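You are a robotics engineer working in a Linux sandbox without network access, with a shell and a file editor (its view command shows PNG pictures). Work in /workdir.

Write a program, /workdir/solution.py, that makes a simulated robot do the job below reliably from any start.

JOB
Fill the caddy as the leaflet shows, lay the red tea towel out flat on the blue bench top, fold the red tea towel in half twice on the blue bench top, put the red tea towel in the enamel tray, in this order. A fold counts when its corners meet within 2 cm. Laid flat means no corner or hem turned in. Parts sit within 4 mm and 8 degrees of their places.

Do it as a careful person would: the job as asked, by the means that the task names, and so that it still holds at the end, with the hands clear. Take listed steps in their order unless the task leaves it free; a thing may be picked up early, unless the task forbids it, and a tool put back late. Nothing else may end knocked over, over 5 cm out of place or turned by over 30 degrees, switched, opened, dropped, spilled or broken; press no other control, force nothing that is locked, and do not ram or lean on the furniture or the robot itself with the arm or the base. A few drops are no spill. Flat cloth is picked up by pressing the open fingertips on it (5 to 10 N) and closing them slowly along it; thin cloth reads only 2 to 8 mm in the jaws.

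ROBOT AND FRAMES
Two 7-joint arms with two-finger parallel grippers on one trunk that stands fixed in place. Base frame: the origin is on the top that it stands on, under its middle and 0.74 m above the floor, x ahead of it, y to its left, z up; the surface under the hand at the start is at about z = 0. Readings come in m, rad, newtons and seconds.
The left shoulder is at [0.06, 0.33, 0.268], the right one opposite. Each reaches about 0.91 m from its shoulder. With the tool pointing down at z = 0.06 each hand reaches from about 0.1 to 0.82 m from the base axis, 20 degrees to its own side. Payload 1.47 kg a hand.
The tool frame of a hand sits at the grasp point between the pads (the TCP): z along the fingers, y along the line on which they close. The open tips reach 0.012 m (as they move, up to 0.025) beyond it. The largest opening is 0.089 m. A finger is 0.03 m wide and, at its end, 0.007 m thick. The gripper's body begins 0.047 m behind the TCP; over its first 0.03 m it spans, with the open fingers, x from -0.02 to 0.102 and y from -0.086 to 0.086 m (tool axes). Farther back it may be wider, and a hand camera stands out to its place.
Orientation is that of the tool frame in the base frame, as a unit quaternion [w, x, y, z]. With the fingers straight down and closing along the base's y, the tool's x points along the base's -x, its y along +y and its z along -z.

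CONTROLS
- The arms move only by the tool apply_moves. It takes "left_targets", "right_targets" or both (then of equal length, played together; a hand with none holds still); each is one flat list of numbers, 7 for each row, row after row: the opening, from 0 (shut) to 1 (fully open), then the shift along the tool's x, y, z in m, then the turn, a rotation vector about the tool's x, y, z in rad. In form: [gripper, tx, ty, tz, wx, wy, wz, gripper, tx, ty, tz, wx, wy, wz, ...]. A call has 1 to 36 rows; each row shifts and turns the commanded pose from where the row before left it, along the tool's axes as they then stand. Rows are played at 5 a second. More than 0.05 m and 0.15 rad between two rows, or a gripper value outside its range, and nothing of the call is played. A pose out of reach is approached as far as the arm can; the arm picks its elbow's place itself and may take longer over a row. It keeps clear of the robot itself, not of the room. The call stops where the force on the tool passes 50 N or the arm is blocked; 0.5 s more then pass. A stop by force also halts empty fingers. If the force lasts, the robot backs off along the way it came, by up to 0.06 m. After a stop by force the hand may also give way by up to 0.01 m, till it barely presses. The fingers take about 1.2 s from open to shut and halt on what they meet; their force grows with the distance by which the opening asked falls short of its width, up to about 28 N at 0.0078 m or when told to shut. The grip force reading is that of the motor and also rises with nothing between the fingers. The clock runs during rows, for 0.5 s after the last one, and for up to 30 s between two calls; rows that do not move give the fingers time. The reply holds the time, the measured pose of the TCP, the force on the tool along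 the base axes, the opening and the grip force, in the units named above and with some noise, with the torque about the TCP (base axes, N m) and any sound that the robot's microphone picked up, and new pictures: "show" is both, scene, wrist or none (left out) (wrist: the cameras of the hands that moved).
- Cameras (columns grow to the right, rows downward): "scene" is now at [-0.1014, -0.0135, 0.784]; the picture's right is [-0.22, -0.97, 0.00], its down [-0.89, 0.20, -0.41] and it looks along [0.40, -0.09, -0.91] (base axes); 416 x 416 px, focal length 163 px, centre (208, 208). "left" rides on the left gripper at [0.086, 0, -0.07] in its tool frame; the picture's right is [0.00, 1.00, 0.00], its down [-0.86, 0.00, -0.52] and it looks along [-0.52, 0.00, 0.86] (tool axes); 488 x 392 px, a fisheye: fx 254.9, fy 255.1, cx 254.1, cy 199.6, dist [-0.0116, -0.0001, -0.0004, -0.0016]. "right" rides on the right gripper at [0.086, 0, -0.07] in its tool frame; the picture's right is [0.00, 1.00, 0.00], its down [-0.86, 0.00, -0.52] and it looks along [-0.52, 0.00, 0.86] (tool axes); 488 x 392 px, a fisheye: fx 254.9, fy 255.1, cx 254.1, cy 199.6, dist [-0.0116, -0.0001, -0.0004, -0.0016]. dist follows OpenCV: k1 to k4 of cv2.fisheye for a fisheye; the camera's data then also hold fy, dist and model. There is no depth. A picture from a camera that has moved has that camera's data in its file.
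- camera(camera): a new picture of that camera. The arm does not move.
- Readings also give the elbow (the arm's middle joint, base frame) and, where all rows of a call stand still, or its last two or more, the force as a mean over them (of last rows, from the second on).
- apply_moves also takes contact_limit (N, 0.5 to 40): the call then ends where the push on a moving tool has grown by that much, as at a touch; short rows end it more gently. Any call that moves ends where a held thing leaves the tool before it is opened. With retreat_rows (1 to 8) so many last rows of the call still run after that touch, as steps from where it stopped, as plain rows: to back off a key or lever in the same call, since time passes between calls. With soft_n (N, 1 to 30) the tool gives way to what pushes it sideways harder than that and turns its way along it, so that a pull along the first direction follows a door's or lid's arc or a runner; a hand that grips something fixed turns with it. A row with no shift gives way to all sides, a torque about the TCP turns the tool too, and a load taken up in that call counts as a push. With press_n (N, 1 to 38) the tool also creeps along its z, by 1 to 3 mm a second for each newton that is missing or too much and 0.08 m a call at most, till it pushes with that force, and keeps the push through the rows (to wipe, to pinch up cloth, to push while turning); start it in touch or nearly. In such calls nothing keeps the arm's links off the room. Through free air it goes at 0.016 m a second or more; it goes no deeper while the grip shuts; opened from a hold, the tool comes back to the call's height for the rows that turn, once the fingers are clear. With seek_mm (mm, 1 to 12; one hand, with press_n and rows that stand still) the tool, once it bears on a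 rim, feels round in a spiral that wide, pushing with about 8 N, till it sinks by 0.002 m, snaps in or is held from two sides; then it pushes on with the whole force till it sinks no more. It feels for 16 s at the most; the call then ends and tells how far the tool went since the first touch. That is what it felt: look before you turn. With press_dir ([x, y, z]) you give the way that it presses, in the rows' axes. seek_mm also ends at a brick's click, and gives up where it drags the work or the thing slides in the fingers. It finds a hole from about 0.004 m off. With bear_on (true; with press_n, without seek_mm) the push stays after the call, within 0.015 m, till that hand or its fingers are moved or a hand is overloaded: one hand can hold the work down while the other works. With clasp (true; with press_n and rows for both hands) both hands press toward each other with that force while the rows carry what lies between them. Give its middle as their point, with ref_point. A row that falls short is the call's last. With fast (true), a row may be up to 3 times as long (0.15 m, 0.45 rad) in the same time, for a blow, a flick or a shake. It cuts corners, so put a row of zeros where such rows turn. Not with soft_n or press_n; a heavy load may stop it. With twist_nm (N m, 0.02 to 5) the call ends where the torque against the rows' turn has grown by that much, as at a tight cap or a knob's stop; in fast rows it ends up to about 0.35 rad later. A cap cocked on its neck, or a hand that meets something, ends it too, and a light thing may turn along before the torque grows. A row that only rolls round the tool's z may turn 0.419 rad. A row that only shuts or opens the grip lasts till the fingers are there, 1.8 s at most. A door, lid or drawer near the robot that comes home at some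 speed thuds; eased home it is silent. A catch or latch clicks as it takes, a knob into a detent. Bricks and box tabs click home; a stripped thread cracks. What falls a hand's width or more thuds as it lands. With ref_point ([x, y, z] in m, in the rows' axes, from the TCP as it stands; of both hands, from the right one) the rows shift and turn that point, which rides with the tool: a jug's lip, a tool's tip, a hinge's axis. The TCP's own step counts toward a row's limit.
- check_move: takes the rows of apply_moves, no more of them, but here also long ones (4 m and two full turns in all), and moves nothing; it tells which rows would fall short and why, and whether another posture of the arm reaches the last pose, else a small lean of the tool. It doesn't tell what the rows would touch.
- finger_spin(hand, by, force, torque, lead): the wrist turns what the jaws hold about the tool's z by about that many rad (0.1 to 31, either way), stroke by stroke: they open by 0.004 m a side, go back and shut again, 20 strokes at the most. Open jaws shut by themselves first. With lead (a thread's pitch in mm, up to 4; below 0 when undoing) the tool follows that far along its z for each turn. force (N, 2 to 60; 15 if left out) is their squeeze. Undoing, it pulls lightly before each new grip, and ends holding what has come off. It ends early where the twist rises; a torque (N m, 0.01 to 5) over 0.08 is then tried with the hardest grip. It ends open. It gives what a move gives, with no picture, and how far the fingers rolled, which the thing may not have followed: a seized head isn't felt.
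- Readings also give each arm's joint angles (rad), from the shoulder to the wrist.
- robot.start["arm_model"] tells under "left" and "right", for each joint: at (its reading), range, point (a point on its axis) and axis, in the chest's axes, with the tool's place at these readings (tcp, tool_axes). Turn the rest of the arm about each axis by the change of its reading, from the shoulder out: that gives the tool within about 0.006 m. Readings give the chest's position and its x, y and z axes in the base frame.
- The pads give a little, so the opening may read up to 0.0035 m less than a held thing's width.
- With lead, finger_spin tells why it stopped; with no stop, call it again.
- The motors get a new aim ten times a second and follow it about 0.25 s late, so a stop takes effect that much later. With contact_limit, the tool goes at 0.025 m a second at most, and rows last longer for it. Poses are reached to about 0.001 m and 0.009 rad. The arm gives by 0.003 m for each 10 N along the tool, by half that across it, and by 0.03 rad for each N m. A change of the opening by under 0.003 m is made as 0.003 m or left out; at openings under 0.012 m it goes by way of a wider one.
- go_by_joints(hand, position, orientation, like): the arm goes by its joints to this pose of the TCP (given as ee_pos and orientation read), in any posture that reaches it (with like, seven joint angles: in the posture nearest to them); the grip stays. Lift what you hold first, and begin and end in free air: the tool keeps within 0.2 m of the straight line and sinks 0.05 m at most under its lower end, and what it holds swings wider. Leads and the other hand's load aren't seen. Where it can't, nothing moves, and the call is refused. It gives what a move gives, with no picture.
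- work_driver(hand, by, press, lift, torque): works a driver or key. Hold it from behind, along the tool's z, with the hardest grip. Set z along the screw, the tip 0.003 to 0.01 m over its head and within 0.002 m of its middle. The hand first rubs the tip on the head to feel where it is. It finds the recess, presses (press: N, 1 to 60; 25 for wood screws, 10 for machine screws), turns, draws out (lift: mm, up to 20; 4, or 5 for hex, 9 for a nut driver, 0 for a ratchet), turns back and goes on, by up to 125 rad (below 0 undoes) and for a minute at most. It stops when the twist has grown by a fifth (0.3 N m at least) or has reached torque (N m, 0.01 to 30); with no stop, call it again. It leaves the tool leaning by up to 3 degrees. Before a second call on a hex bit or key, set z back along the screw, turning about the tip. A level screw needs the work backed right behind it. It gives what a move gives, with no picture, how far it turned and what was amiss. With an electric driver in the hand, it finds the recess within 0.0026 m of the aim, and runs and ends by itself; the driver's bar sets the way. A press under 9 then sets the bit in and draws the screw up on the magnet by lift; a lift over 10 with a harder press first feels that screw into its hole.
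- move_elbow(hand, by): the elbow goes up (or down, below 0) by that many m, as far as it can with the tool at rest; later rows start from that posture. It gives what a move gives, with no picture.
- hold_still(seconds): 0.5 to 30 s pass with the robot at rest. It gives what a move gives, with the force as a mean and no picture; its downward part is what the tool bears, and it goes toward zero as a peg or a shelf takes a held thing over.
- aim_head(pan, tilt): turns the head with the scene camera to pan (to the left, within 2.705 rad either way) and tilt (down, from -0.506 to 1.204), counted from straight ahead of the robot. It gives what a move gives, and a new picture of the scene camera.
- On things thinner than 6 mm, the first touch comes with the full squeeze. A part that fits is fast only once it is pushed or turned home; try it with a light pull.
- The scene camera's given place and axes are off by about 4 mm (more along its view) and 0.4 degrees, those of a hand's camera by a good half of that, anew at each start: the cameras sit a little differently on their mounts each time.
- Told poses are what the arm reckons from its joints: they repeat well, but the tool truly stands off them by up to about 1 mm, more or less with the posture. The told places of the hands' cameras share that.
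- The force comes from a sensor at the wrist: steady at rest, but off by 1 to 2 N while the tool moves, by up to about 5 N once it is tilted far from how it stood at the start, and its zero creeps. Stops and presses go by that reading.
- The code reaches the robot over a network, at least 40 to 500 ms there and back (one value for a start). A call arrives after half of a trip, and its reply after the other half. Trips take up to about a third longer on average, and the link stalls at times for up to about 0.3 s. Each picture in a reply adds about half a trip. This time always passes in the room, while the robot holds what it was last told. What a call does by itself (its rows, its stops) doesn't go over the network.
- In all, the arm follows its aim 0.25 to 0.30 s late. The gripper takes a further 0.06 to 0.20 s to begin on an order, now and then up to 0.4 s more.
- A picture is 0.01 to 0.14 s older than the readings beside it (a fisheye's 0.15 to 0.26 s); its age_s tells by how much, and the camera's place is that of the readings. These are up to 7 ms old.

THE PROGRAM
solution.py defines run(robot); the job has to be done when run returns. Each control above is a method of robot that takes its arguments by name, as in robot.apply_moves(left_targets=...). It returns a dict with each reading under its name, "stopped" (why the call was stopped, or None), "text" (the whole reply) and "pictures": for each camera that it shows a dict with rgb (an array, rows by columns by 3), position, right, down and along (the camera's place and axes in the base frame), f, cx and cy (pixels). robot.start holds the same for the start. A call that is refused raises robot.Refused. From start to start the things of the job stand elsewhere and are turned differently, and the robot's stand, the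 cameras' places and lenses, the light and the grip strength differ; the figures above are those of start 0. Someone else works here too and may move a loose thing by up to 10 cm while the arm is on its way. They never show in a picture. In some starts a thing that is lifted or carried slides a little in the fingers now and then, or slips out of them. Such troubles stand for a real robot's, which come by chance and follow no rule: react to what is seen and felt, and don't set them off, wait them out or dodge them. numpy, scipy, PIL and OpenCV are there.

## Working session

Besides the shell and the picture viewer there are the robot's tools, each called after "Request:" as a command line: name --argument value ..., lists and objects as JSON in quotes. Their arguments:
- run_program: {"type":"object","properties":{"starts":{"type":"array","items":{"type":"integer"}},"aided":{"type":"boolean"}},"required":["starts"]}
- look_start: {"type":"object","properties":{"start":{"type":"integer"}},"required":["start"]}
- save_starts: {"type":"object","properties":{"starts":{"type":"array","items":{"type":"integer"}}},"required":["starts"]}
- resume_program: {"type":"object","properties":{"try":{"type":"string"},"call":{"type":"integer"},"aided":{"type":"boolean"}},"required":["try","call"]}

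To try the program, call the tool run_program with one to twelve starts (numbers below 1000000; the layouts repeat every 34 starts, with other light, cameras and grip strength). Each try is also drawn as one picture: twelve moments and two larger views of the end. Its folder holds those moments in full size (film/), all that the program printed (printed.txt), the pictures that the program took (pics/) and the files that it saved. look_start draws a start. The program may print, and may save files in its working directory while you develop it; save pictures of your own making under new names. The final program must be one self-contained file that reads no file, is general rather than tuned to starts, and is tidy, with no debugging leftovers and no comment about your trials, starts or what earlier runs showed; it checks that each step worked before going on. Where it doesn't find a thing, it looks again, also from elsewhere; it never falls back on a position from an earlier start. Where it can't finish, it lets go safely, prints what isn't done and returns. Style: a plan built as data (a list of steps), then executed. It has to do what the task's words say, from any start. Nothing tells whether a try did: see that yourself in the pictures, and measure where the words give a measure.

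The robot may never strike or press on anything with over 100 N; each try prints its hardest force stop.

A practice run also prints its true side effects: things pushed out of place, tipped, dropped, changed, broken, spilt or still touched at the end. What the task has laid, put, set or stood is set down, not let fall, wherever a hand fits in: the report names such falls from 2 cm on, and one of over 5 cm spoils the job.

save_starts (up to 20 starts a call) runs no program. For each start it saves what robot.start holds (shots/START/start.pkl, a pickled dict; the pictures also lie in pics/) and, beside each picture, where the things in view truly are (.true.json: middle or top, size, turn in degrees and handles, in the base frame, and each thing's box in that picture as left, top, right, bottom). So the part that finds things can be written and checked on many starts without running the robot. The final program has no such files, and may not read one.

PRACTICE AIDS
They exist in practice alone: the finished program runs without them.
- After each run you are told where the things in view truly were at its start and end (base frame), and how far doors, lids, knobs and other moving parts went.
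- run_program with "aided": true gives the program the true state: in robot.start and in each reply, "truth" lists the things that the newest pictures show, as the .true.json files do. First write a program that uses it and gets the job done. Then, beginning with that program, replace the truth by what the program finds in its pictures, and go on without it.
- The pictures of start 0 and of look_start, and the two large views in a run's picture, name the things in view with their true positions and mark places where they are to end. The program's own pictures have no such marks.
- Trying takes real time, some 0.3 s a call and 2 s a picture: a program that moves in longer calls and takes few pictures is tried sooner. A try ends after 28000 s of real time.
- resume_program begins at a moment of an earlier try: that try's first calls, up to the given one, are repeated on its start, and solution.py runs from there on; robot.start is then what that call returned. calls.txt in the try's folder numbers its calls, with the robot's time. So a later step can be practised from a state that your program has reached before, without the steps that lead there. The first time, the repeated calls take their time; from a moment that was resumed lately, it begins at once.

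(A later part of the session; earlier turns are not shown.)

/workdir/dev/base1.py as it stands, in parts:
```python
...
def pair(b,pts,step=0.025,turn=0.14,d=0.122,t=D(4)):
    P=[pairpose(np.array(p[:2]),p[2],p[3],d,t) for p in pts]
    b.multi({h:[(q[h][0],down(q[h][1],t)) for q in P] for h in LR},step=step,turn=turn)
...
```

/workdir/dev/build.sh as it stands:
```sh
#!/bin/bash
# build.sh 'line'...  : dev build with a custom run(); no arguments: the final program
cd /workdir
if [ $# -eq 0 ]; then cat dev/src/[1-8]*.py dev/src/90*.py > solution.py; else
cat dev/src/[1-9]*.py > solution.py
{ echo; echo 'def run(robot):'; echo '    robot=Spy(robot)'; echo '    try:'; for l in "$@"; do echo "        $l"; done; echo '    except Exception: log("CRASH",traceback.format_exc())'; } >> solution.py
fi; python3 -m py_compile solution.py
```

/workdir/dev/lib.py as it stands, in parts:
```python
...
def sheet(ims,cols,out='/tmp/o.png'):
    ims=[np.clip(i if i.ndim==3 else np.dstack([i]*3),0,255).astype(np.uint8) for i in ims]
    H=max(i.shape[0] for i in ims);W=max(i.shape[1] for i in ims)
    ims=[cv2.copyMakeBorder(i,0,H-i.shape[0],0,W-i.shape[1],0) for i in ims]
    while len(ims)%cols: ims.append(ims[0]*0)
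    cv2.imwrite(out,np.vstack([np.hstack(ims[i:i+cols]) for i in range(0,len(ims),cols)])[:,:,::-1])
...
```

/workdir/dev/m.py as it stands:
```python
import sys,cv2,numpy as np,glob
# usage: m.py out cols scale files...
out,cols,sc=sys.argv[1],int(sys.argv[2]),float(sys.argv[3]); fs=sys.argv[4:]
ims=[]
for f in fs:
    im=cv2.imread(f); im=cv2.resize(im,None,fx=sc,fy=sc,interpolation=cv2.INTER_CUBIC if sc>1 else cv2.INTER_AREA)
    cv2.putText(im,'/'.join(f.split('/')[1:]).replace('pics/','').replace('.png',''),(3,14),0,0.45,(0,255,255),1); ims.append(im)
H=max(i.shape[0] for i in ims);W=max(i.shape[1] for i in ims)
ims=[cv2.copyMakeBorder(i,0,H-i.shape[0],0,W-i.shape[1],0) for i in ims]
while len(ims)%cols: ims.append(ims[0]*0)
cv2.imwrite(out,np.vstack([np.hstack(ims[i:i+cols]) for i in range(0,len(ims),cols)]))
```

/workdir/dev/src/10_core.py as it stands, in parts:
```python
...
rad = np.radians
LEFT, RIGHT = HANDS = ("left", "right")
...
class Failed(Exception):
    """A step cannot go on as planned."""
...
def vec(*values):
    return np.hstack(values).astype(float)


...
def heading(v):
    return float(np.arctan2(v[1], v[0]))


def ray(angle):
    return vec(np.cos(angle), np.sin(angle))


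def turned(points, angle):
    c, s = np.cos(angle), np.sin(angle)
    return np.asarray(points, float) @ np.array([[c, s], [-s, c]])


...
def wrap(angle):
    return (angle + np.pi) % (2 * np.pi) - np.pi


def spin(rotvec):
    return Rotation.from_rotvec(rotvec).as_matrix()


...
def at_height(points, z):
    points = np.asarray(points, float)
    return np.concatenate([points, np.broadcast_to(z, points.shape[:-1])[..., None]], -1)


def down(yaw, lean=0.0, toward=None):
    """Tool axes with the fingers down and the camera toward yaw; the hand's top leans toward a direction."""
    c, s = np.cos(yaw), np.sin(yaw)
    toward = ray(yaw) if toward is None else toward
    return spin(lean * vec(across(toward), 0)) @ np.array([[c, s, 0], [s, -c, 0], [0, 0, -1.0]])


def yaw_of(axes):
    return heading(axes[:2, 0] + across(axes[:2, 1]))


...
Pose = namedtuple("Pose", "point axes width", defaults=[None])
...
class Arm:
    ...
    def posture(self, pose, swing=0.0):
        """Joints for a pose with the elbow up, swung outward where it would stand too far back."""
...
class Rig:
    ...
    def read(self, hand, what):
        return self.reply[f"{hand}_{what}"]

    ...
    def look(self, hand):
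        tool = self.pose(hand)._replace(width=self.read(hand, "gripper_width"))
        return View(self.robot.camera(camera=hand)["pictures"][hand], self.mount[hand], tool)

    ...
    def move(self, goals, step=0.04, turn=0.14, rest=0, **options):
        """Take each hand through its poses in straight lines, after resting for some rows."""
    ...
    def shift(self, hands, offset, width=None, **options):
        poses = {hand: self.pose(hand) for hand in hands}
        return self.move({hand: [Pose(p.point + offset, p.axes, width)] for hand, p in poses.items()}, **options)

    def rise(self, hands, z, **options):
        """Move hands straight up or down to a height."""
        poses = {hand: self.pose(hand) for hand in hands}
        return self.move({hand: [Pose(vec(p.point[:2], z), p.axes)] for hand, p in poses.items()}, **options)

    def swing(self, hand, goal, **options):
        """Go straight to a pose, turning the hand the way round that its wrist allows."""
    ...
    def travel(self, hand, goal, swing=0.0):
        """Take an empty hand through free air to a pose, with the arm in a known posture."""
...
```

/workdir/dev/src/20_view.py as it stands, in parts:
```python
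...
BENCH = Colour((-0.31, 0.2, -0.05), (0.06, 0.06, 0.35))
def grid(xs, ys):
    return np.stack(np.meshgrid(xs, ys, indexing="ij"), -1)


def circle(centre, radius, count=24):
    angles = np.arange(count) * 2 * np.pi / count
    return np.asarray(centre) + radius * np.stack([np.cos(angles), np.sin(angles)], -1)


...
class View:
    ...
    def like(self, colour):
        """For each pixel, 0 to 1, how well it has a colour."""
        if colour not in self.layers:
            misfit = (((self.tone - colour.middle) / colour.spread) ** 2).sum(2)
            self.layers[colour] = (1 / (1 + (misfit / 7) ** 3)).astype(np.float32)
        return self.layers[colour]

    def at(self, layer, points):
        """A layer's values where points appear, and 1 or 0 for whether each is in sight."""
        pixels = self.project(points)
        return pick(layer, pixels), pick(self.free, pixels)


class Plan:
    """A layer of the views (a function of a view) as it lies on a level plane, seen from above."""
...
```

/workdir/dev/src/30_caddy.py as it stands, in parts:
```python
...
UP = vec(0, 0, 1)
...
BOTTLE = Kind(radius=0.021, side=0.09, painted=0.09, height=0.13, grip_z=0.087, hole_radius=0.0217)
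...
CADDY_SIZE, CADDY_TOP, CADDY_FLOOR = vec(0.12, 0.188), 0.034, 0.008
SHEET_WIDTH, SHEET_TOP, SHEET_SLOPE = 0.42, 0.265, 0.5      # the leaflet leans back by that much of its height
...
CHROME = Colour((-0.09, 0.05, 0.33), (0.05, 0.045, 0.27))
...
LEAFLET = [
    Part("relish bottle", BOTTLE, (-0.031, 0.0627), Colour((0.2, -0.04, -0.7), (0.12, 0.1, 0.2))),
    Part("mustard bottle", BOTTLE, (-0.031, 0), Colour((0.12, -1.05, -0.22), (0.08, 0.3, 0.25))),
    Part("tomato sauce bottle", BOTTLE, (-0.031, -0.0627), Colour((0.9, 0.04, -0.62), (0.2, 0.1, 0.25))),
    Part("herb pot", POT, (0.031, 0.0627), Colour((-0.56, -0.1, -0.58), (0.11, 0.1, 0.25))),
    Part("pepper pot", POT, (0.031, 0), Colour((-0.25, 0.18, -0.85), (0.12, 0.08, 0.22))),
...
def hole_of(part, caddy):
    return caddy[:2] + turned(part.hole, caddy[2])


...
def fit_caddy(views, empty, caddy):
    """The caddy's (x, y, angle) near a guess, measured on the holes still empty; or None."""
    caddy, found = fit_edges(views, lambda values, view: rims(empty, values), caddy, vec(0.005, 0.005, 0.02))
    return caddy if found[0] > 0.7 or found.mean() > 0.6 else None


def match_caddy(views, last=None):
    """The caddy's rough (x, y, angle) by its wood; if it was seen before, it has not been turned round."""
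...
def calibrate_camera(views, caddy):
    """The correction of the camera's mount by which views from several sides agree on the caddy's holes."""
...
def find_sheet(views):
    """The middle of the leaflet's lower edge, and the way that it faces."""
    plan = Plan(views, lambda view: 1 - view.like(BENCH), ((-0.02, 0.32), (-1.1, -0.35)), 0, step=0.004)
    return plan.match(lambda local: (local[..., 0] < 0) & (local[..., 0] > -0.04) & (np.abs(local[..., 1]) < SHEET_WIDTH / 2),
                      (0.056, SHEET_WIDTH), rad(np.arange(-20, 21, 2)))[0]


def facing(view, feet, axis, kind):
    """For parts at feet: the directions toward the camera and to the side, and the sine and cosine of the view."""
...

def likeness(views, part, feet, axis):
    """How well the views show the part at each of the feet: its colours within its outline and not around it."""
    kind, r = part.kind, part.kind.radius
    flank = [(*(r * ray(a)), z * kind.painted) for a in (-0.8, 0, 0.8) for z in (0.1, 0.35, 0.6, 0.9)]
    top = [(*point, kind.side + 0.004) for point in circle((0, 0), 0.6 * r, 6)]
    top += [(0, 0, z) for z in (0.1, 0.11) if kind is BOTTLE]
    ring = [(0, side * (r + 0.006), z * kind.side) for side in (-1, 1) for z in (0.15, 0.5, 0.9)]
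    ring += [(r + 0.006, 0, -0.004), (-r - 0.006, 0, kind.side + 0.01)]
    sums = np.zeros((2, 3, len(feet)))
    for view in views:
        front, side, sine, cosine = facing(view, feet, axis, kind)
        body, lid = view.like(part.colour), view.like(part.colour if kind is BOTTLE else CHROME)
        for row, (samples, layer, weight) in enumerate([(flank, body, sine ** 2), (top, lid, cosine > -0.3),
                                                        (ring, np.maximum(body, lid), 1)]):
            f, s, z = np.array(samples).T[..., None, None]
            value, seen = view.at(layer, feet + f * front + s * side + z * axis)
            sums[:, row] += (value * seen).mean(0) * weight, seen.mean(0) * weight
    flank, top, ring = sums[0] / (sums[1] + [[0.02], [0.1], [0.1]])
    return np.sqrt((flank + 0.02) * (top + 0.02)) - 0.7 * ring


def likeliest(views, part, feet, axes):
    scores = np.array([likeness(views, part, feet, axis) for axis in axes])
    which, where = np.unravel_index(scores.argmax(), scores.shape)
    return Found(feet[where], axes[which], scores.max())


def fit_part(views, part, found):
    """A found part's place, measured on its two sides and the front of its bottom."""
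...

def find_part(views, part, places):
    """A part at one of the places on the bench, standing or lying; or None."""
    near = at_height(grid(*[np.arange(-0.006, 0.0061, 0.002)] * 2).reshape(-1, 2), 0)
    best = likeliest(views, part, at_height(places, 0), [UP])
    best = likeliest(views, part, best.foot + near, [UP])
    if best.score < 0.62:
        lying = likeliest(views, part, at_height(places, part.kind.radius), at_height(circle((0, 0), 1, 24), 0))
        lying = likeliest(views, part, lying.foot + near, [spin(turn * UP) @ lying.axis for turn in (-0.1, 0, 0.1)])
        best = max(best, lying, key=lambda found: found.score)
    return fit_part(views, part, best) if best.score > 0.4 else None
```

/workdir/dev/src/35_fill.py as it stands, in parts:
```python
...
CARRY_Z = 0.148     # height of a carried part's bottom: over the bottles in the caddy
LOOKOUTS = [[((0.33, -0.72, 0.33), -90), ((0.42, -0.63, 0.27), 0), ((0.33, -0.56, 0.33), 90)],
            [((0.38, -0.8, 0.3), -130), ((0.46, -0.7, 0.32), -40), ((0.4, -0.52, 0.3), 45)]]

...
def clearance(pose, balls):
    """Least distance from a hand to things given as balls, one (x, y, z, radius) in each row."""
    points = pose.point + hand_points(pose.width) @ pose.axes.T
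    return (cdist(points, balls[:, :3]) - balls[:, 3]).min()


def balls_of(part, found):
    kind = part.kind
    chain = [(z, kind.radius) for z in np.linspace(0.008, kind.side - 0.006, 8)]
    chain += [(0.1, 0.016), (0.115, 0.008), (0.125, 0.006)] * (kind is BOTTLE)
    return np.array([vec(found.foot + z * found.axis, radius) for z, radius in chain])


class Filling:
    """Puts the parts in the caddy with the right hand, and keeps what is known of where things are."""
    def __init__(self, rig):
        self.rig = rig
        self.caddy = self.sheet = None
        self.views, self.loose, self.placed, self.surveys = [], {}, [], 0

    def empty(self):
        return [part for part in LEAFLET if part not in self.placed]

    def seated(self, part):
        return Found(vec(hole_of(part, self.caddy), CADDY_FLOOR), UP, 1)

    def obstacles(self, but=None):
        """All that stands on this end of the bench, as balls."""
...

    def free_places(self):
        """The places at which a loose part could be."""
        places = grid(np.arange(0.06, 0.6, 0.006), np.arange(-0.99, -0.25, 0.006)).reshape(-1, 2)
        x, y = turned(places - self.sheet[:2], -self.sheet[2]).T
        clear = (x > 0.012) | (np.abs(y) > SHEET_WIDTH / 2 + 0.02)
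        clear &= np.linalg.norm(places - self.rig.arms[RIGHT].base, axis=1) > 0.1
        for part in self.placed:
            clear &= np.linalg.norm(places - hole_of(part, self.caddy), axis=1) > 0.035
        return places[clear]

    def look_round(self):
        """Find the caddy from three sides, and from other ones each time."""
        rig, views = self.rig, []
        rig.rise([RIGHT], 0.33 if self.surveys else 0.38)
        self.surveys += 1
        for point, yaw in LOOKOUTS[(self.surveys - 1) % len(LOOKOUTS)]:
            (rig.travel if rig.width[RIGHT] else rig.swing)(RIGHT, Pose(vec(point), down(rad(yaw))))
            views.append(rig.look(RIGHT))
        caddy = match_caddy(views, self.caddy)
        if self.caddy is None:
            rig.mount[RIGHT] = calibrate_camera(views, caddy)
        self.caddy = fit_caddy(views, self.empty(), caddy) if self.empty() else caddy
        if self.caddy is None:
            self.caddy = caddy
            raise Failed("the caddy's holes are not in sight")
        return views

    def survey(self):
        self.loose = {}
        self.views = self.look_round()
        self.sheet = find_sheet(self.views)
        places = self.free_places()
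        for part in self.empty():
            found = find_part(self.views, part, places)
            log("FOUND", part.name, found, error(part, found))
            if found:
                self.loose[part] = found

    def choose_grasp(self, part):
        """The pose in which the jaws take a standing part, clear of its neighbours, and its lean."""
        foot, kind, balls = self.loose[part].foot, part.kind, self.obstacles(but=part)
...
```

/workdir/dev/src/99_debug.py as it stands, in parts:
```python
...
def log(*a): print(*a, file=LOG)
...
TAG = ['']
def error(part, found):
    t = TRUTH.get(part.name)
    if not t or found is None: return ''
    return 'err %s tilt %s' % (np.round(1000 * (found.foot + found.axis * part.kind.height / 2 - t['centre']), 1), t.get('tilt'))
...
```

```bash
cd /workdir && grep LOST runs/059_start55/log.txt | tail -1; python3 - <<'E'
s=open('dev/src/30_caddy.py').read()
old=s[s.index("def likeness("):s.index("def likeliest(")]
new='''def top_colour(part):
    return part.colour if part.kind is BOTTLE else CHROME


def likeness(views, part, feet, axis):
    """How well the views show the part at each of the feet: its colours within its outline and not around it."""
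    kind, r = part.kind, part.kind.radius
    flank = [(*(r * ray(a)), z * kind.painted) for a in (-0.8, 0, 0.8) for z in (0.1, 0.35, 0.6, 0.9)]
    top = [(*point, kind.side + (0.004 if axis[2] else -0.006)) for point in circle((0, 0), 0.6 * r, 6)]
    top += [(0, 0, z) for z in (0.1, 0.11, 0.12) if kind is BOTTLE]
    ring = [(0, side * (r + 0.006), z * kind.side) for side in (-1, 1) for z in (0.15, 0.5, 0.9)]
    if axis[2]:
        ring += [(r + 0.006, 0, -0.004), (-r - 0.006, 0, kind.side + 0.01)]
    else:
        ring += [(0, side * 0.013, z) for side in (-1, 1) for z in (-0.012, max(kind.height - 0.004, kind.side + 0.016))]
        ring += [(0, 0, -0.014), (0, 0, kind.height + 0.014)]
    sums = np.zeros((2, 3, len(feet)))
    for view in views:
        front, side, sine, cosine = facing(view, feet, axis, kind)
        body, lid = view.like(part.colour), view.like(top_colour(part))
        for row, (samples, layer, weight) in enumerate([(flank, body, sine ** 2), (top, lid, cosine > -0.3),
                                                        (ring, np.maximum(body, lid), 1)]):
            f, s, z = np.array(samples).T[..., None, None]
            value, seen = view.at(layer, feet + f * front + s * side + z * axis)
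            sums[:, row] += (value * seen).mean(0) * weight, seen.mean(0) * weight
    flank, top, ring = sums[0] / (sums[1] + [[0.02], [0.1], [0.1]])
    return np.sqrt((flank + 0.02) * (top + 0.02)) - 0.7 * ring


'''
s=s.replace(old,new)
old=s[s.index("def find_part("):]
new='''def find_part(views, part, places):
    """The likeliest way for a part to stand or lie at one of the places on the bench."""
    near = at_height(grid(*[np.arange(-0.006, 0.0061, 0.002)] * 2).reshape(-1, 2), 0)
    best = likeliest(views, part, at_height(places, 0), [UP])
    best = likeliest(views, part, best.foot + near, [UP])
    if best.score < 0.62:
        lying = likeliest(views, part, at_height(places, part.kind.radius), at_height(circle((0, 0), 1, 24), 0))
        lying = likeliest(views, part, lying.foot + near, [spin(turn * UP) @ lying.axis for turn in (-0.1, 0, 0.1)])
        best = max(best, lying, key=lambda found: found.score)
    return fit_part(views, part, best)
'''
s=s.replace(old,new)
open('dev/src/30_caddy.py','w').write(s)

s=open('dev/src/35_fill.py').read()
head=s[:s.index("    def free_places(")]
head=head.replace("self.views, self.loose, self.placed, self.surveys = [], {}, [], 0","self.views, self.loose, self.placed = [], {}, []")
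head=head.replace('''[((0.38, -0.8, 0.3), -130), ((0.46, -0.7, 0.32), -40), ((0.4, -0.52, 0.3), 45)]]''','''[((0.36, -0.5, 0.3), 30), ((0.44, -0.74, 0.3), -40), ((0.32, -0.8, 0.3), -120)]]''')
s=head+'''    def free_places(self):
        """The places on the bench at which a loose part could be."""
        places = grid(np.arange(0.06, 0.6, 0.006), np.arange(-0.99, -0.25, 0.006)).reshape(-1, 2)
        x, y = turned(places - self.sheet[:2], -self.sheet[2]).T
        clear = (x > 0.012) | (np.abs(y) > SHEET_WIDTH / 2 + 0.02)
        clear &= (np.abs(turned(places - self.caddy[:2], -self.caddy[2])) > CADDY_SIZE / 2).any(1)
        return places[clear & (np.linalg.norm(places - self.rig.arms[RIGHT].base, axis=1) > 0.1)]

    def look_round(self, lookouts):
        rig, views = self.rig, []
        rig.rise([RIGHT], 0.38 if rig.pose(RIGHT).point[0] < 0.12 else 0.3)
        for point, yaw in lookouts:
            (rig.travel if rig.width[RIGHT] else rig.swing)(RIGHT, Pose(vec(point), down(rad(yaw))))
            views.append(rig.look(RIGHT))
        return views

    def find_caddy(self, views):
        caddy = match_caddy(views, self.caddy)
        if self.caddy is None:
            self.rig.mount[RIGHT] = calibrate_camera(views, caddy)
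        caddy = fit_caddy(views, self.empty(), caddy)
        if caddy is None:
            raise Failed("the caddy's holes are not in sight")
        self.caddy = caddy

    def survey(self):
        """Find the caddy, the leaflet and the loose parts; where one is not plain to see, look from more sides."""
        self.views, self.loose = [], {}
        for lookouts in LOOKOUTS:
            self.views += self.look_round(lookouts)
            try:
                self.find_caddy(self.views)
            except Failed:
                continue
            self.sheet = find_sheet(self.views)
            finds = {part: find_part(self.views, part, self.free_places()) for part in self.empty()}
            for part, found in finds.items(): log("FOUND", part.name, found.foot, found.axis, "%.2f" % found.score, error(part, found))
            self.loose = {part: found for part, found in finds.items() if found.score > 0.33}
            if all(found.score > 0.55 and found.axis[2] for found in finds.values()):
                return

    def roomiest(self, part, options):
        """Of (pose, dislike) pairs, a pose that the hand can come down to, clear of the other things."""
        balls, arm = self.obstacles(but=part), self.rig.arms[RIGHT]
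        rooms = [min(clearance(raised(pose, z), balls) for z in (0, 0.03, 0.06)) for pose, _ in options]
        for room, (pose, _) in sorted(zip(rooms, options), key=lambda pair: pair[1][1] - min(pair[0], 0.016)):
            if room > 0.001 and all(arm.posture(raised(pose, z)) is not None for z in (CARRY_Z, 0)):
                log("pose", pose.point, "yaw %.0f lean %.0f room %.3f" % (np.degrees(yaw_of(pose.axes)), -np.degrees(np.arcsin(pose.axes[2, 0])), room))
                return pose
        raise Failed(f"there is no room for the hand at the {part.name}")

    def hole_yaw(self, part):
        """Where the hand's camera points as a part goes in: the fingers then pass beside no bottle."""
        return wrap(self.caddy[2] - rad(90) * (part.kind is BOTTLE))

    def look_closer(self, part):
        """How far a part is from where it was thought to be, by one more view from near by."""
        view, found = self.rig.look(RIGHT), self.loose[part]
        near = at_height(grid(*[np.arange(-0.021, 0.022, 0.003)] * 2).reshape(-1, 2), 0)
        scores = likeness([view], part, found.foot + near, found.axis)
        here = scores[np.linalg.norm(near, axis=1) < 0.0035].max()
        log("STILL %.2f %.2f" % (here, scores.max()), error(part, found))
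        if here < max(0.2, 0.65 * scores.max()):
            raise Failed(f"the {part.name} is not where it was")
        log("   ", error(part, fit_part([*self.views, view], part, found)))
        return fit_part([*self.views, view], part, found).foot - found.foot

    def take(self, part, grasp):
        """Come down on a part from above, see that it is still there, and shut the jaws on it."""
        rig = self.rig
        rig.travel(RIGHT, Pose(vec(grasp.point[:2], 0.21), grasp.axes))
        rig.move({RIGHT: [raised(grasp, max(0.06, 0.14 - grasp.point[2]))]})
        if rig.move({RIGHT: [grasp._replace(point=grasp.point + self.look_closer(part))]}, step=0.02, contact_limit=6):
            raise Failed(f"something is in the way of the {part.name}")
        rig.shift([RIGHT], 0, width=0.0)
        if abs(rig.read(RIGHT, "gripper_width") - 2 * part.kind.radius + 0.001) > 0.004:
            raise Failed(f"the jaws missed the {part.name}")

    def release(self, part):
        self.rig.shift([RIGHT], 0, width=2 * part.kind.radius + 0.012)
        self.rig.shift([RIGHT], -0.045 * self.rig.pose(RIGHT).axes[:, 2])
        self.rig.rise([RIGHT], 0.2)

    def set_down(self, part, pose):
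        """Carry a held part to a pose on the bench, lower it till it touches and let go."""
        rig, over = self.rig, Pose(vec(pose.point[:2], CARRY_Z + part.kind.grip_z), pose.axes)
        rig.rise([RIGHT], over.point[2], step=0.025)
        held = rig.pose(RIGHT).axes
        rig.swing(RIGHT, over._replace(axes=spin((yaw_of(pose.axes) - yaw_of(held)) * UP) @ held), step=0.03)
        rig.move({RIGHT: [over, Pose(pose.point + 0.022 * UP, pose.axes)]}, step=0.03, turn=0.1)
        rig.shift([RIGHT], -0.032 * UP, step=0.01, contact_limit=3)
        self.release(part)

    def stand_up(self, part):
        """Take a lying part from above near its top, turn the hand nearly level and stand the part on a free spot."""
        (foot, axis, _), kind = self.loose[part], part.kind
        grip = foot + (kind.grip_z - 0.008) * axis
        grasp = self.roomiest(part, [
            (Pose(vec(grip[:2] + 0.012 * np.sin(lean) * axis[:2], 0.026 + 0.012 * lean), down(heading(axis) + skew, lean),
                  2 * kind.radius + 0.02), 0.03 * abs(skew) - 0.015 * lean)
            for lean in rad([25, 15, 5]) for skew in rad([0, -12, 12])])
        upright = spin(np.cross(vec(ray(yaw_of(grasp.axes)), 0), UP) * np.pi / 2)
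        bench = Plan(self.views, lambda view: view.like(BENCH), ((0.2, 0.54), (-0.9, -0.38)), 0, step=0.006)
        spots = bench.places[::5, ::5][cv2.blur(bench.value, (9, 9))[::5, ::5] > 0.85]
        balls, options = self.obstacles(but=part), []
        for spot in spots[(cdist(spots, balls[:, :2]) - balls[:, 3]).min(1) > 0.045]:
            for skew in rad([0, -35, 35, -70, 70]):
                turn = spin((heading(spot - self.rig.arms[RIGHT].base) + skew - yaw_of(grasp.axes)) * UP) @ upright
                options.append((Pose(vec(spot, 0) + turn @ (grasp.point - foot), turn @ grasp.axes, grasp.width),
                                0.003 * abs(skew)))
        stand = self.roomiest(part, options)
        self.take(part, grasp)
        self.set_down(part, stand)

    def over_hole(self, part):
        """Carry a part to over its hole, wherever the caddy now is; gives the pose with the part at the bench's level."""
        rig, held = self.rig, self.rig.pose(RIGHT).axes
        rig.rise([RIGHT], CARRY_Z + part.kind.grip_z, step=0.025)
        for lookouts in [*LOOKOUTS, None]:
            axes = spin((self.hole_yaw(part) - yaw_of(held)) * UP) @ held
            rig.swing(RIGHT, Pose(vec(hole_of(part, self.caddy), CARRY_Z + part.kind.grip_z), axes), step=0.03)
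            caddy = fit_caddy([rig.look(RIGHT)], self.empty(), self.caddy)
            log("OVER", None if caddy is None else np.round(1000 * (hole_of(part, caddy) - hole_of(part, self.caddy)), 1))
            if caddy is not None:
                self.caddy = caddy
                return Pose(vec(hole_of(part, caddy), part.kind.grip_z), axes)
            if lookouts:
                self.find_caddy(self.look_round(lookouts))
        raise Failed("the caddy's holes are not in sight")

    def insert(self, part):
        """Lower a held part into its hole, feeling for the hole if it meets the rim."""
        rig, goal = self.rig, self.over_hole(part)
        rig.move({RIGHT: [raised(goal, CADDY_TOP + 0.018)]}, step=0.03)
        for seek in (4, 9, None):
            rig.rise([RIGHT], goal.point[2] - 0.006, step=0.01, contact_limit=4)
            log("DEPTH %.4f" % (rig.pose(RIGHT).point[2] - part.kind.grip_z), seek)
            if rig.pose(RIGHT).point[2] - part.kind.grip_z < CADDY_TOP - 0.01:
                return
            if seek:
                rig.move({RIGHT: [rig.pose(RIGHT)]}, rest=3, press_n=9, seek_mm=seek, press_dir=(-UP @ goal.axes).tolist())
                rig.shift([RIGHT], 0.002 * UP)
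        raise Failed(f"the {part.name} does not go into its hole")

    def stands_in_hole(self, part):
        view = self.rig.look(RIGHT)
        top = at_height(circle(hole_of(part, self.caddy), 0.008, 8), CADDY_FLOOR + part.kind.side + 0.004)
        log("SEATED %.2f" % view.at(view.like(top_colour(part)), top)[0].mean(), error(part, self.seated(part)))
        return view.at(view.like(top_colour(part)), top)[0].mean() > 0.2

    def try_to_put(self, part):
        if part not in self.loose:
            self.survey()
        if part in self.loose and not self.loose[part].axis[2]:
            self.stand_up(part)
            self.survey()
        if part not in self.loose or not self.loose[part].axis[2]:
            raise Failed(f"the {part.name} is not seen standing on the bench")
        point = self.loose[part].foot + part.kind.grip_z * UP
        grasp = self.roomiest(part, [(Pose(point, down(yaw, lean), 2 * part.kind.radius + 0.02),
                                      0.001 * abs(yaw - self.hole_yaw(part)) + 0.015 * lean)
                                     for lean in rad([0, 10, 18, 25]) for yaw in rad(np.arange(-150, 121, 15))])
        self.take(part, grasp)
        try:
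            self.insert(part)
        except Failed:
            if self.rig.read(RIGHT, "gripper_width") > part.kind.radius:
                self.set_down(part, grasp)
            raise
        self.release(part)
        if not self.stands_in_hole(part):
            raise Failed(f"the {part.name} is not seen in its hole")

    def put(self, part):
        for _ in range(6):
            try:
                TAG[0] = part.name
                self.try_to_put(part)
                self.placed.append(part)
                del self.loose[part]
                return
            except Failed as failure:
                log("TROUBLE", failure)
                trouble, self.loose = failure, {}
                self.rig.shift([RIGHT], 0, width=2 * part.kind.radius + 0.02)
        raise trouble
'''
s=s.replace('''def balls_of(''','''def raised(pose, by):
    return pose._replace(point=pose.point + by * UP)


def balls_of(''')
open('dev/src/35_fill.py','w').write(s)
s=open('dev/src/99_debug.py').read()
s+='''
def dev_topple(rig, which):
    rig.travel(LEFT, Pose(vec(0.35, 0.25, 0.3), down(0)))
    f = Filling(rig)
    for i, part in enumerate(LEAFLET):
        if i in which:
            f.survey()
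            point = f.loose[part].foot + part.kind.grip_z * UP
            g = f.roomiest(part, [(Pose(point, down(yaw, rad(22)), 0.06), 0.001 * abs(yaw - 2 * np.sin(100 * point[0]))) for yaw in rad(np.arange(-150, 121, 15))])
            f.take(part, g)
            d = vec(ray(yaw_of(g.axes)), 0); R = spin(np.cross(d, UP) * rad(42))
            foot = f.loose[part].foot + 0.014 * UP + 0.03 * d
            rig.shift([RIGHT], 0.014 * UP)
            rig.move({RIGHT: [Pose(foot + R @ (part.kind.grip_z * UP), R @ g.axes)]})
            rig.shift([RIGHT], 0, width=0.07); rig.rise([RIGHT], 0.2); rig.robot.hold_still(seconds=2)
            f.loose = {}; log("TOPPLED", part.name, -d)
        f.put(part)
'''
open('dev/src/99_debug.py','w').write(s)
E
dev/build.sh 'rig=Rig(robot)' 'k=int(1000*rig.robot.start["pictures"]["right"]["f"])%2' 'dev_topple(rig,[(0,2,4),(1,3,5)][k])'
```

```text
LOST {'name': 'pepper pot', 'centre': [0.366, -0.555, 0.016], 'size': [0.032, 0.032, 0.07], 'yaw': 170.0, 'tilt': 90, 'foot_top_z': [-0.006, 0.038]}
```

Request:
run_program --starts '[12,13,15,16,21,22]' --aided true

```text
start 12: the program ran to its end; ended at 137 s after 64 calls; force stops 0; side effects: none; picture: runs/061_start12/film.png
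truly, at the start (base frame, m): sauce caddy middle [0.519, -0.647, 0.017], turned 87.0 degrees; tomato sauce bottle middle [0.222, -0.618, 0.065], turned 99.0 degrees; mustard bottle middle [0.367, -0.752, 0.065], turned 22.0 degrees; relish bottle middle [0.258, -0.791, 0.065], turned 118.0 degrees; salt pot middle [0.331, -0.544, 0.035], turned 139.0 degrees; pepper pot middle [0.412, -0.554, 0.035], turned 8.0 degrees; herb pot middle [0.295, -0.723, 0.035], turned -114.0 degrees; red tea towel middle [0.403, -0.297, 0.003], its own corners [[0.478, -0.261, 0.002], [0.232, -0.082, 0.004], [0.39, -0.321, 0.002], [0.569, -0.511, 0.004]], 72% lying open; blue bench top top [0.24, -0.3, 0.0], turned 90.0 degrees; towel tray top [0.395, 0.045, 0.004], turned 90.0 degrees; leaflet middle [0.066, -0.662, 0.133], turned 94.0 degrees; enamel tray middle [0.395, 0.045, 0.015], turned 90.0 degrees
truly, at the end (base frame, m): sauce caddy middle [0.519, -0.647, 0.017], turned 87.0 degrees; mustard bottle middle [0.367, -0.752, 0.065], turned 22.0 degrees; relish bottle middle [0.179, -0.901, 0.021], turned 147.0 degrees; salt pot middle [0.331, -0.544, 0.035], turned 139.0 degrees; pepper pot middle [0.412, -0.554, 0.035], turned 8.0 degrees; herb pot middle [0.295, -0.723, 0.035], turned -114.0 degrees; red tea towel middle [0.403, -0.297, 0.003], its own corners [[0.478, -0.261, 0.002], [0.232, -0.082, 0.004], [0.39, -0.321, 0.002], [0.569, -0.511, 0.004]], 72% lying open; blue bench top top [0.24, -0.3, 0.0], turned 90.0 degrees; towel tray top [0.395, 0.045, 0.004], turned 90.0 degrees; leaflet middle [0.066, -0.662, 0.133], turned 94.0 degrees; enamel tray middle [0.395, 0.045, 0.015], turned 90.0 degrees

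start 13: the program ran to its end; ended at 220 s after 108 calls; force stops 0; side effects: none; picture: runs/061_start13/film.png
truly, at the start (base frame, m): sauce caddy middle [0.472, -0.648, 0.017], turned 73.0 degrees; tomato sauce bottle middle [0.31, -0.563, 0.065], turned 94.0 degrees; mustard bottle middle [0.153, -0.676, 0.065], turned 65.0 degrees; relish bottle middle [0.23, -0.688, 0.065], turned 122.0 degrees; salt pot middle [0.314, -0.471, 0.035], turned -11.0 degrees; pepper pot middle [0.327, -0.787, 0.035], turned 63.0 degrees; herb pot middle [0.228, -0.552, 0.035], turned 58.0 degrees; red tea towel middle [0.344, -0.295, 0.003], its own corners [[0.417, -0.255, 0.002], [0.162, -0.089, 0.004], [0.332, -0.32, 0.002], [0.521, -0.501, 0.004]], 72% lying open; blue bench top top [0.24, -0.3, 0.0], turned 90.0 degrees; towel tray top [0.395, 0.045, 0.004], turned 90.0 degrees; leaflet middle [-0.001, -0.63, 0.133], turned 88.0 degrees; enamel tray middle [0.395, 0.045, 0.015], turned 90.0 degrees
truly, at the end (base frame, m): sauce caddy middle [0.472, -0.648, 0.017], turned 73.0 degrees; tomato sauce bottle middle [0.31, -0.563, 0.065], turned 94.0 degrees; mustard bottle middle [0.153, -0.676, 0.065], turned 65.0 degrees; relish bottle middle [0.211, -0.641, 0.021], turned -161.0 degrees; salt pot middle [0.314, -0.471, 0.035], turned -11.0 degrees; pepper pot middle [0.327, -0.787, 0.035], turned 63.0 degrees; herb pot middle [0.228, -0.552, 0.035], turned 58.0 degrees; red tea towel middle [0.344, -0.295, 0.003], its own corners [[0.417, -0.255, 0.002], [0.162, -0.089, 0.004], [0.332, -0.32, 0.002], [0.521, -0.501, 0.004]], 72% lying open; blue bench top top [0.24, -0.3, 0.0], turned 90.0 degrees; towel tray top [0.395, 0.045, 0.004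], turned 90.0 degrees; enamel tray middle [0.395, 0.045, 0.015], turned 90.0 degrees; leaflet middle [-0.001, -0.63, 0.133], turned 88.0 degrees

start 15: the program ran to its end; ended at 242 s after 114 calls; force stops 0; side effects: none; picture: runs/061_start15/film.png
truly, at the start (base frame, m): sauce caddy middle [0.5, -0.667, 0.017], turned 92.0 degrees; tomato sauce bottle middle [0.204, -0.533, 0.065], turned 179.0 degrees; mustard bottle middle [0.347, -0.828, 0.065], turned 150.0 degrees; relish bottle middle [0.296, -0.674, 0.065], turned -2.0 degrees; salt pot middle [0.244, -0.852, 0.035], turned 86.0 degrees; pepper pot middle [0.311, -0.761, 0.035], turned 142.0 degrees; herb pot middle [0.368, -0.598, 0.035], turned -159.0 degrees; red tea towel middle [0.396, -0.306, 0.003], its own corners [[0.471, -0.271, 0.002], [0.228, -0.089, 0.004], [0.383, -0.33, 0.002], [0.559, -0.523, 0.004]], 72% lying open; blue bench top top [0.24, -0.3, 0.0], turned 90.0 degrees; towel tray top [0.395, 0.045, 0.004], turned 90.0 degrees; leaflet middle [0.049, -0.62, 0.133], turned 91.0 degrees; enamel tray middle [0.395, 0.045, 0.015], turned 90.0 degrees
truly, at the end (base frame, m): sauce caddy middle [0.5, -0.667, 0.017], turned 92.0 degrees; tomato sauce bottle middle [0.204, -0.533, 0.065], turned 179.0 degrees; mustard bottle middle [0.347, -0.828, 0.065], turned 150.0 degrees; relish bottle middle [0.318, -0.613, 0.021], turned -15.0 degrees; salt pot middle [0.244, -0.852, 0.035], turned 86.0 degrees; pepper pot middle [0.311, -0.761, 0.035], turned 142.0 degrees; herb pot middle [0.368, -0.598, 0.035], turned -159.0 degrees; red tea towel middle [0.396, -0.306, 0.003], its own corners [[0.471, -0.271, 0.002], [0.228, -0.089, 0.004], [0.383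, -0.33, 0.002], [0.559, -0.523, 0.004]], 72% lying open; blue bench top top [0.24, -0.3, 0.0], turned 90.0 degrees; towel tray top [0.395, 0.045, 0.004], turned 90.0 degrees; enamel tray middle [0.395, 0.045, 0.015], turned 90.0 degrees; leaflet middle [0.049, -0.62, 0.133], turned 91.0 degrees

start 16: the program ran to its end; ended at 234 s after 116 calls; force stops 0; side effects: caddy relish on the floor; picture: runs/061_start16/film.png
truly, at the start (base frame, m): sauce caddy middle [0.514, -0.582, 0.017], turned 88.0 degrees; tomato sauce bottle middle [0.371, -0.592, 0.065], turned -136.0 degrees; mustard bottle middle [0.226, -0.561, 0.065], turned 146.0 degrees; relish bottle middle [0.236, -0.711, 0.065], turned -11.0 degrees; salt pot middle [0.29, -0.388, 0.035], turned -108.0 degrees; pepper pot middle [0.366, -0.426, 0.035], turned 4.0 degrees; herb pot middle [0.31, -0.456, 0.035], turned -61.0 degrees; red tea towel middle [0.394, -0.225, 0.003], its own corners [[0.463, -0.18, 0.002], [0.196, -0.036, 0.004], [0.383, -0.251, 0.002], [0.587, -0.416, 0.004]], 72% lying open; blue bench top top [0.24, -0.2, 0.0], turned 90.0 degrees; towel tray top [0.395, 0.145, 0.004], turned 90.0 degrees; leaflet middle [0.066, -0.636, 0.133], turned 93.0 degrees; enamel tray middle [0.395, 0.145, 0.015], turned 90.0 degrees
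truly, at the end (base frame, m): sauce caddy middle [0.514, -0.582, 0.017], turned 88.0 degrees; tomato sauce bottle middle [0.371, -0.592, 0.065], turned -136.0 degrees; mustard bottle middle [0.226, -0.561, 0.065], turned 146.0 degrees; relish bottle middle [0.306, -1.036, -0.719], turned 111.0 degrees; salt pot middle [0.29, -0.388, 0.035], turned -108.0 degrees; pepper pot middle [0.366, -0.426, 0.035], turned 4.0 degrees; herb pot middle [0.31, -0.456, 0.035], turned -61.0 degrees; red tea towel middle [0.394, -0.225, 0.003], its own corners [[0.463, -0.18, 0.002], [0.196, -0.036, 0.004], [0.383, -0.251, 0.002], [0.587, -0.416, 0.004]], 72% lying open; blue bench top top [0.24, -0.2, 0.0], turned 90.0 degrees; towel tray top [0.395, 0.145, 0.004], turned 90.0 degrees; enamel tray middle [0.395, 0.145, 0.015], turned 90.0 degrees; leaflet middle [0.066, -0.637, 0.133], turned 93.0 degrees

start 21: the program ran to its end; ended at 242 s after 108 calls; force stops 0; side effects: none; picture: runs/061_start21/film.png
truly, at the start (base frame, m): sauce caddy middle [0.466, -0.78, 0.017], turned -93.0 degrees; tomato sauce bottle middle [0.505, -0.594, 0.065], turned -110.0 degrees; mustard bottle middle [0.344, -0.734, 0.065], turned 107.0 degrees; relish bottle middle [0.265, -0.634, 0.065], turned 17.0 degrees; salt pot middle [0.159, -0.756, 0.035], turned 46.0 degrees; pepper pot middle [0.375, -0.51, 0.035], turned -128.0 degrees; herb pot middle [0.276, -0.779, 0.035], turned 43.0 degrees; red tea towel middle [0.356, -0.284, 0.003], its own corners [[0.428, -0.244, 0.002], [0.171, -0.082, 0.004], [0.344, -0.31, 0.002], [0.536, -0.488, 0.004]], 72% lying open; blue bench top top [0.24, -0.3, 0.0], turned 90.0 degrees; towel tray top [0.395, 0.045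, 0.004], turned 90.0 degrees; leaflet middle [0.007, -0.717, 0.133], turned 91.0 degrees; enamel tray middle [0.395, 0.045, 0.015], turned 90.0 degrees
truly, at the end (base frame, m): sauce caddy middle [0.466, -0.78, 0.017], turned -93.0 degrees; tomato sauce bottle middle [0.505, -0.594, 0.065], turned -110.0 degrees; mustard bottle middle [0.344, -0.734, 0.065], turned 107.0 degrees; relish bottle middle [0.27, -0.674, 0.021], turned 13.0 degrees; salt pot middle [0.159, -0.756, 0.035], turned 46.0 degrees; pepper pot middle [0.375, -0.51, 0.035], turned -128.0 degrees; herb pot middle [0.276, -0.779, 0.035], turned 43.0 degrees; red tea towel middle [0.356, -0.284, 0.003], its own corners [[0.428, -0.244, 0.002], [0.171, -0.082, 0.004], [0.344, -0.31, 0.002], [0.536, -0.488, 0.004]], 72% lying open; blue bench top top [0.24, -0.3, 0.0], turned 90.0 degrees; towel tray top [0.395, 0.045, 0.004], turned 90.0 degrees; enamel tray middle [0.395, 0.045, 0.015], turned 90.0 degrees; leaflet middle [0.007, -0.717, 0.133], turned 91.0 degrees

start 22: the program ran to its end; ended at 294 s after 122 calls; force stops 0; side effects: none; picture: runs/061_start22/film.png
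truly, at the start (base frame, m): sauce caddy middle [0.486, -0.68, 0.017], turned 96.0 degrees; tomato sauce bottle middle [0.325, -0.511, 0.065], turned 99.0 degrees; mustard bottle middle [0.197, -0.696, 0.065], turned -95.0 degrees; relish bottle middle [0.299, -0.855, 0.065], turned -66.0 degrees; salt pot middle [0.273, -0.634, 0.035], turned 9.0 degrees; pepper pot middle [0.188, -0.564, 0.035], turned 50.0 degrees; herb pot middle [0.372, -0.714, 0.035], turned -103.0 degrees; red tea towel middle [0.353, -0.287, 0.003], its own corners [[0.426, -0.247, 0.002], [0.172, -0.081, 0.004], [0.341, -0.312, 0.002], [0.529, -0.493, 0.003]], 72% lying open; blue bench top top [0.24, -0.3, 0.0], turned 90.0 degrees; towel tray top [0.395, 0.045, 0.004], turned 90.0 degrees; leaflet middle [0.017, -0.692, 0.133], turned 94.0 degrees; enamel tray middle [0.395, 0.045, 0.015], turned 90.0 degrees
truly, at the end (base frame, m): sauce caddy middle [0.486, -0.68, 0.017], turned 96.0 degrees; tomato sauce bottle middle [0.325, -0.511, 0.065], turned 99.0 degrees; mustard bottle middle [0.197, -0.696, 0.065], turned -95.0 degrees; relish bottle middle [0.392, -0.985, 0.021], turned 9.0 degrees; salt pot middle [0.273, -0.634, 0.035], turned 9.0 degrees; pepper pot middle [0.188, -0.564, 0.035], turned 50.0 degrees; herb pot middle [0.372, -0.714, 0.035], turned -103.0 degrees; red tea towel middle [0.353, -0.287, 0.003], its own corners [[0.426, -0.247, 0.002], [0.172, -0.081, 0.004], [0.341, -0.312, 0.002], [0.529, -0.493, 0.003]], 72% lying open; blue bench top top [0.24, -0.3, 0.0], turned 90.0 degrees; towel tray top [0.395, 0.045, 0.004], turned 90.0 degrees; enamel tray middle [0.395, 0.045, 0.015], turned 90.0 degrees; leaflet middle [0.017, -0.692, 0.133], turned 94.0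 degrees
```

```bash
cd /workdir && for s in 12 13 15 21 22; do echo "== $s"; sed -n '/TOPPLED/,$p' runs/061_start$s/log.txt | grep -E "^(TOPPLED|FOUND relish|pose|STILL|TROUBLE|CRASH|[A-Za-z]*Error)|>>" | cut -c1-140 | head -9; done; python3 dev/m.py /tmp/o.png 3 1 $(for s in 13 15 21; do n=$(sed -n '/TOPPLED/,$p' runs/061_start$s/log.txt | grep -m1 " pic " | awk '{print $3}'); ls runs/061_start$s/pics/*right.png | sed -n "$((n+2)),$((n+4))p"; done)
```

```text
== 12
TOPPLED relish bottle [-0.2588 -0.9659 -0.    ]
FOUND relish bottle [ 0.2654 -0.7595  0.021 ] [-0.2665 -0.9638  0.    ] 0.82 err [1.1 1.8 0. ] tilt 90
FOUND relish bottle [ 0.2653 -0.7596  0.021 ] [-0.2582 -0.9661  0.    ] 0.78 err [1.5 1.6 0. ] tilt 90
pose [ 0.2436 -0.8408  0.0312] yaw -105 lean 25 room 0.019
pose [ 0.2566 -0.8903  0.0841] yaw -71 lean -65 room 0.033
STILL 0.78 0.78 err [1.5 1.6 0. ] tilt 90
TROUBLE a pose is out of the right arm's reach
  >> heard: thud
FOUND relish bottle [ 0.2228 -0.8348  0.021 ] [-0.5509 -0.8346  0.    ] 0.68 err [4.  6.9 0. ] tilt 90
== 13
TOPPLED relish bottle [-0.2588  0.9659 -0.    ]
FOUND relish bottle [ 0.2289 -0.7001  0.021 ] [-0.2818  0.9595  0.    ] 0.85 err [-0.4  3.2  0. ] tilt 90
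FOUND relish bottle [ 0.2292 -0.7003  0.021 ] [-0.286   0.9582  0.    ] 0.86 err [-0.4  2.9  0. ] tilt 90
TROUBLE there is no room for the hand at the relish bottle
FOUND relish bottle [ 0.2294 -0.7001  0.021 ] [-0.2807  0.9598  0.    ] 0.86 err [0.2 3.3 0. ] tilt 90
FOUND relish bottle [ 0.2296 -0.7     0.021 ] [-0.288   0.9576  0.    ] 0.87 err [-0.2  3.2  0. ] tilt 90
TROUBLE there is no room for the hand at the relish bottle
FOUND relish bottle [ 0.2296 -0.6996  0.021 ] [-0.2876  0.9577  0.    ] 0.84 err [-0.1  3.7  0. ] tilt 90
FOUND relish bottle [ 0.2301 -0.6995  0.021 ] [-0.295   0.9555  0.    ] 0.86 err [-0.1  3.6  0. ] tilt 90
== 15
TOPPLED relish bottle [ 0.2588  0.9659 -0.    ]
FOUND relish bottle [ 0.2891 -0.6995  0.021 ] [0.2313 0.9729 0.    ] 0.85 err [ 1.2 -0.2  0. ] tilt 90
FOUND relish bottle [ 0.2891 -0.7     0.021 ] [0.2261 0.9741 0.    ] 0.84 err [ 0.8 -0.7  0. ] tilt 90
pose [ 0.3072 -0.6221  0.027 ] yaw 77 lean 5 room 0.003
pose [ 0.4962 -0.8653  0.08  ] yaw -51 lean -85 room 0.019
STILL 0.74 0.75 err [ 0.8 -0.7  0. ] tilt 90
TROUBLE a pose is out of the right arm's reach
  >> heard: thud
FOUND relish bottle [ 0.3016 -0.6755  0.021 ] [0.268  0.9634 0.    ] 0.83 err [1.  0.1 0. ] tilt 90
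== 21
TOPPLED relish bottle [ 0.2588 -0.9659 -0.    ]
FOUND relish bottle [ 0.2533 -0.6129  0.021 ] [ 0.2277 -0.9737  0.    ] 0.87 err [-1.9 -2.1  0. ] tilt 90
FOUND relish bottle [ 0.2533 -0.6132  0.021 ] [ 0.2322 -0.9727  0.    ] 0.80 err [-1.6 -2.4  0. ] tilt 90
TROUBLE there is no room for the hand at the relish bottle
FOUND relish bottle [ 0.2532 -0.6126  0.021 ] [ 0.2245 -0.9745  0.    ] 0.85 err [-2.2 -1.9  0. ] tilt 90
FOUND relish bottle [ 0.2533 -0.6129  0.021 ] [ 0.2256 -0.9742  0.    ] 0.78 err [-2.1 -2.2  0. ] tilt 90
TROUBLE there is no room for the hand at the relish bottle
FOUND relish bottle [ 0.2537 -0.6127  0.021 ] [ 0.2298 -0.9732  0.    ] 0.85 err [-1.3 -1.9  0. ] tilt 90
FOUND relish bottle [ 0.2535 -0.6131  0.021 ] [ 0.2307 -0.973   0.    ] 0.79 err [-1.5 -2.3  0. ] tilt 90
== 22
TOPPLED relish bottle [ 0.2588  0.9659 -0.    ]
FOUND relish bottle [ 0.2886 -0.8922  0.021 ] [0.2557 0.9668 0.    ] 0.76 err [-0.7  0.6  0. ] tilt 90
FOUND relish bottle [ 0.2886 -0.8931  0.021 ] [0.2553 0.9669 0.    ] 0.78 err [-0.8 -0.2  0. ] tilt 90
pose [ 0.3101 -0.8118  0.0312] yaw 87 lean 25 room 0.009
pose [ 0.3298 -0.8988  0.0822] yaw -63 lean -65 room 0.032
STILL 0.75 0.75 err [-0.8 -0.2  0. ] tilt 90
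TROUBLE a pose is out of the right arm's reach
  >> heard: thud
FOUND relish bottle [ 0.3035 -0.8475  0.021 ] [0.0012 1.     0.    ] 0.77 err [-1.4 -0.5  0. ] tilt 90
```

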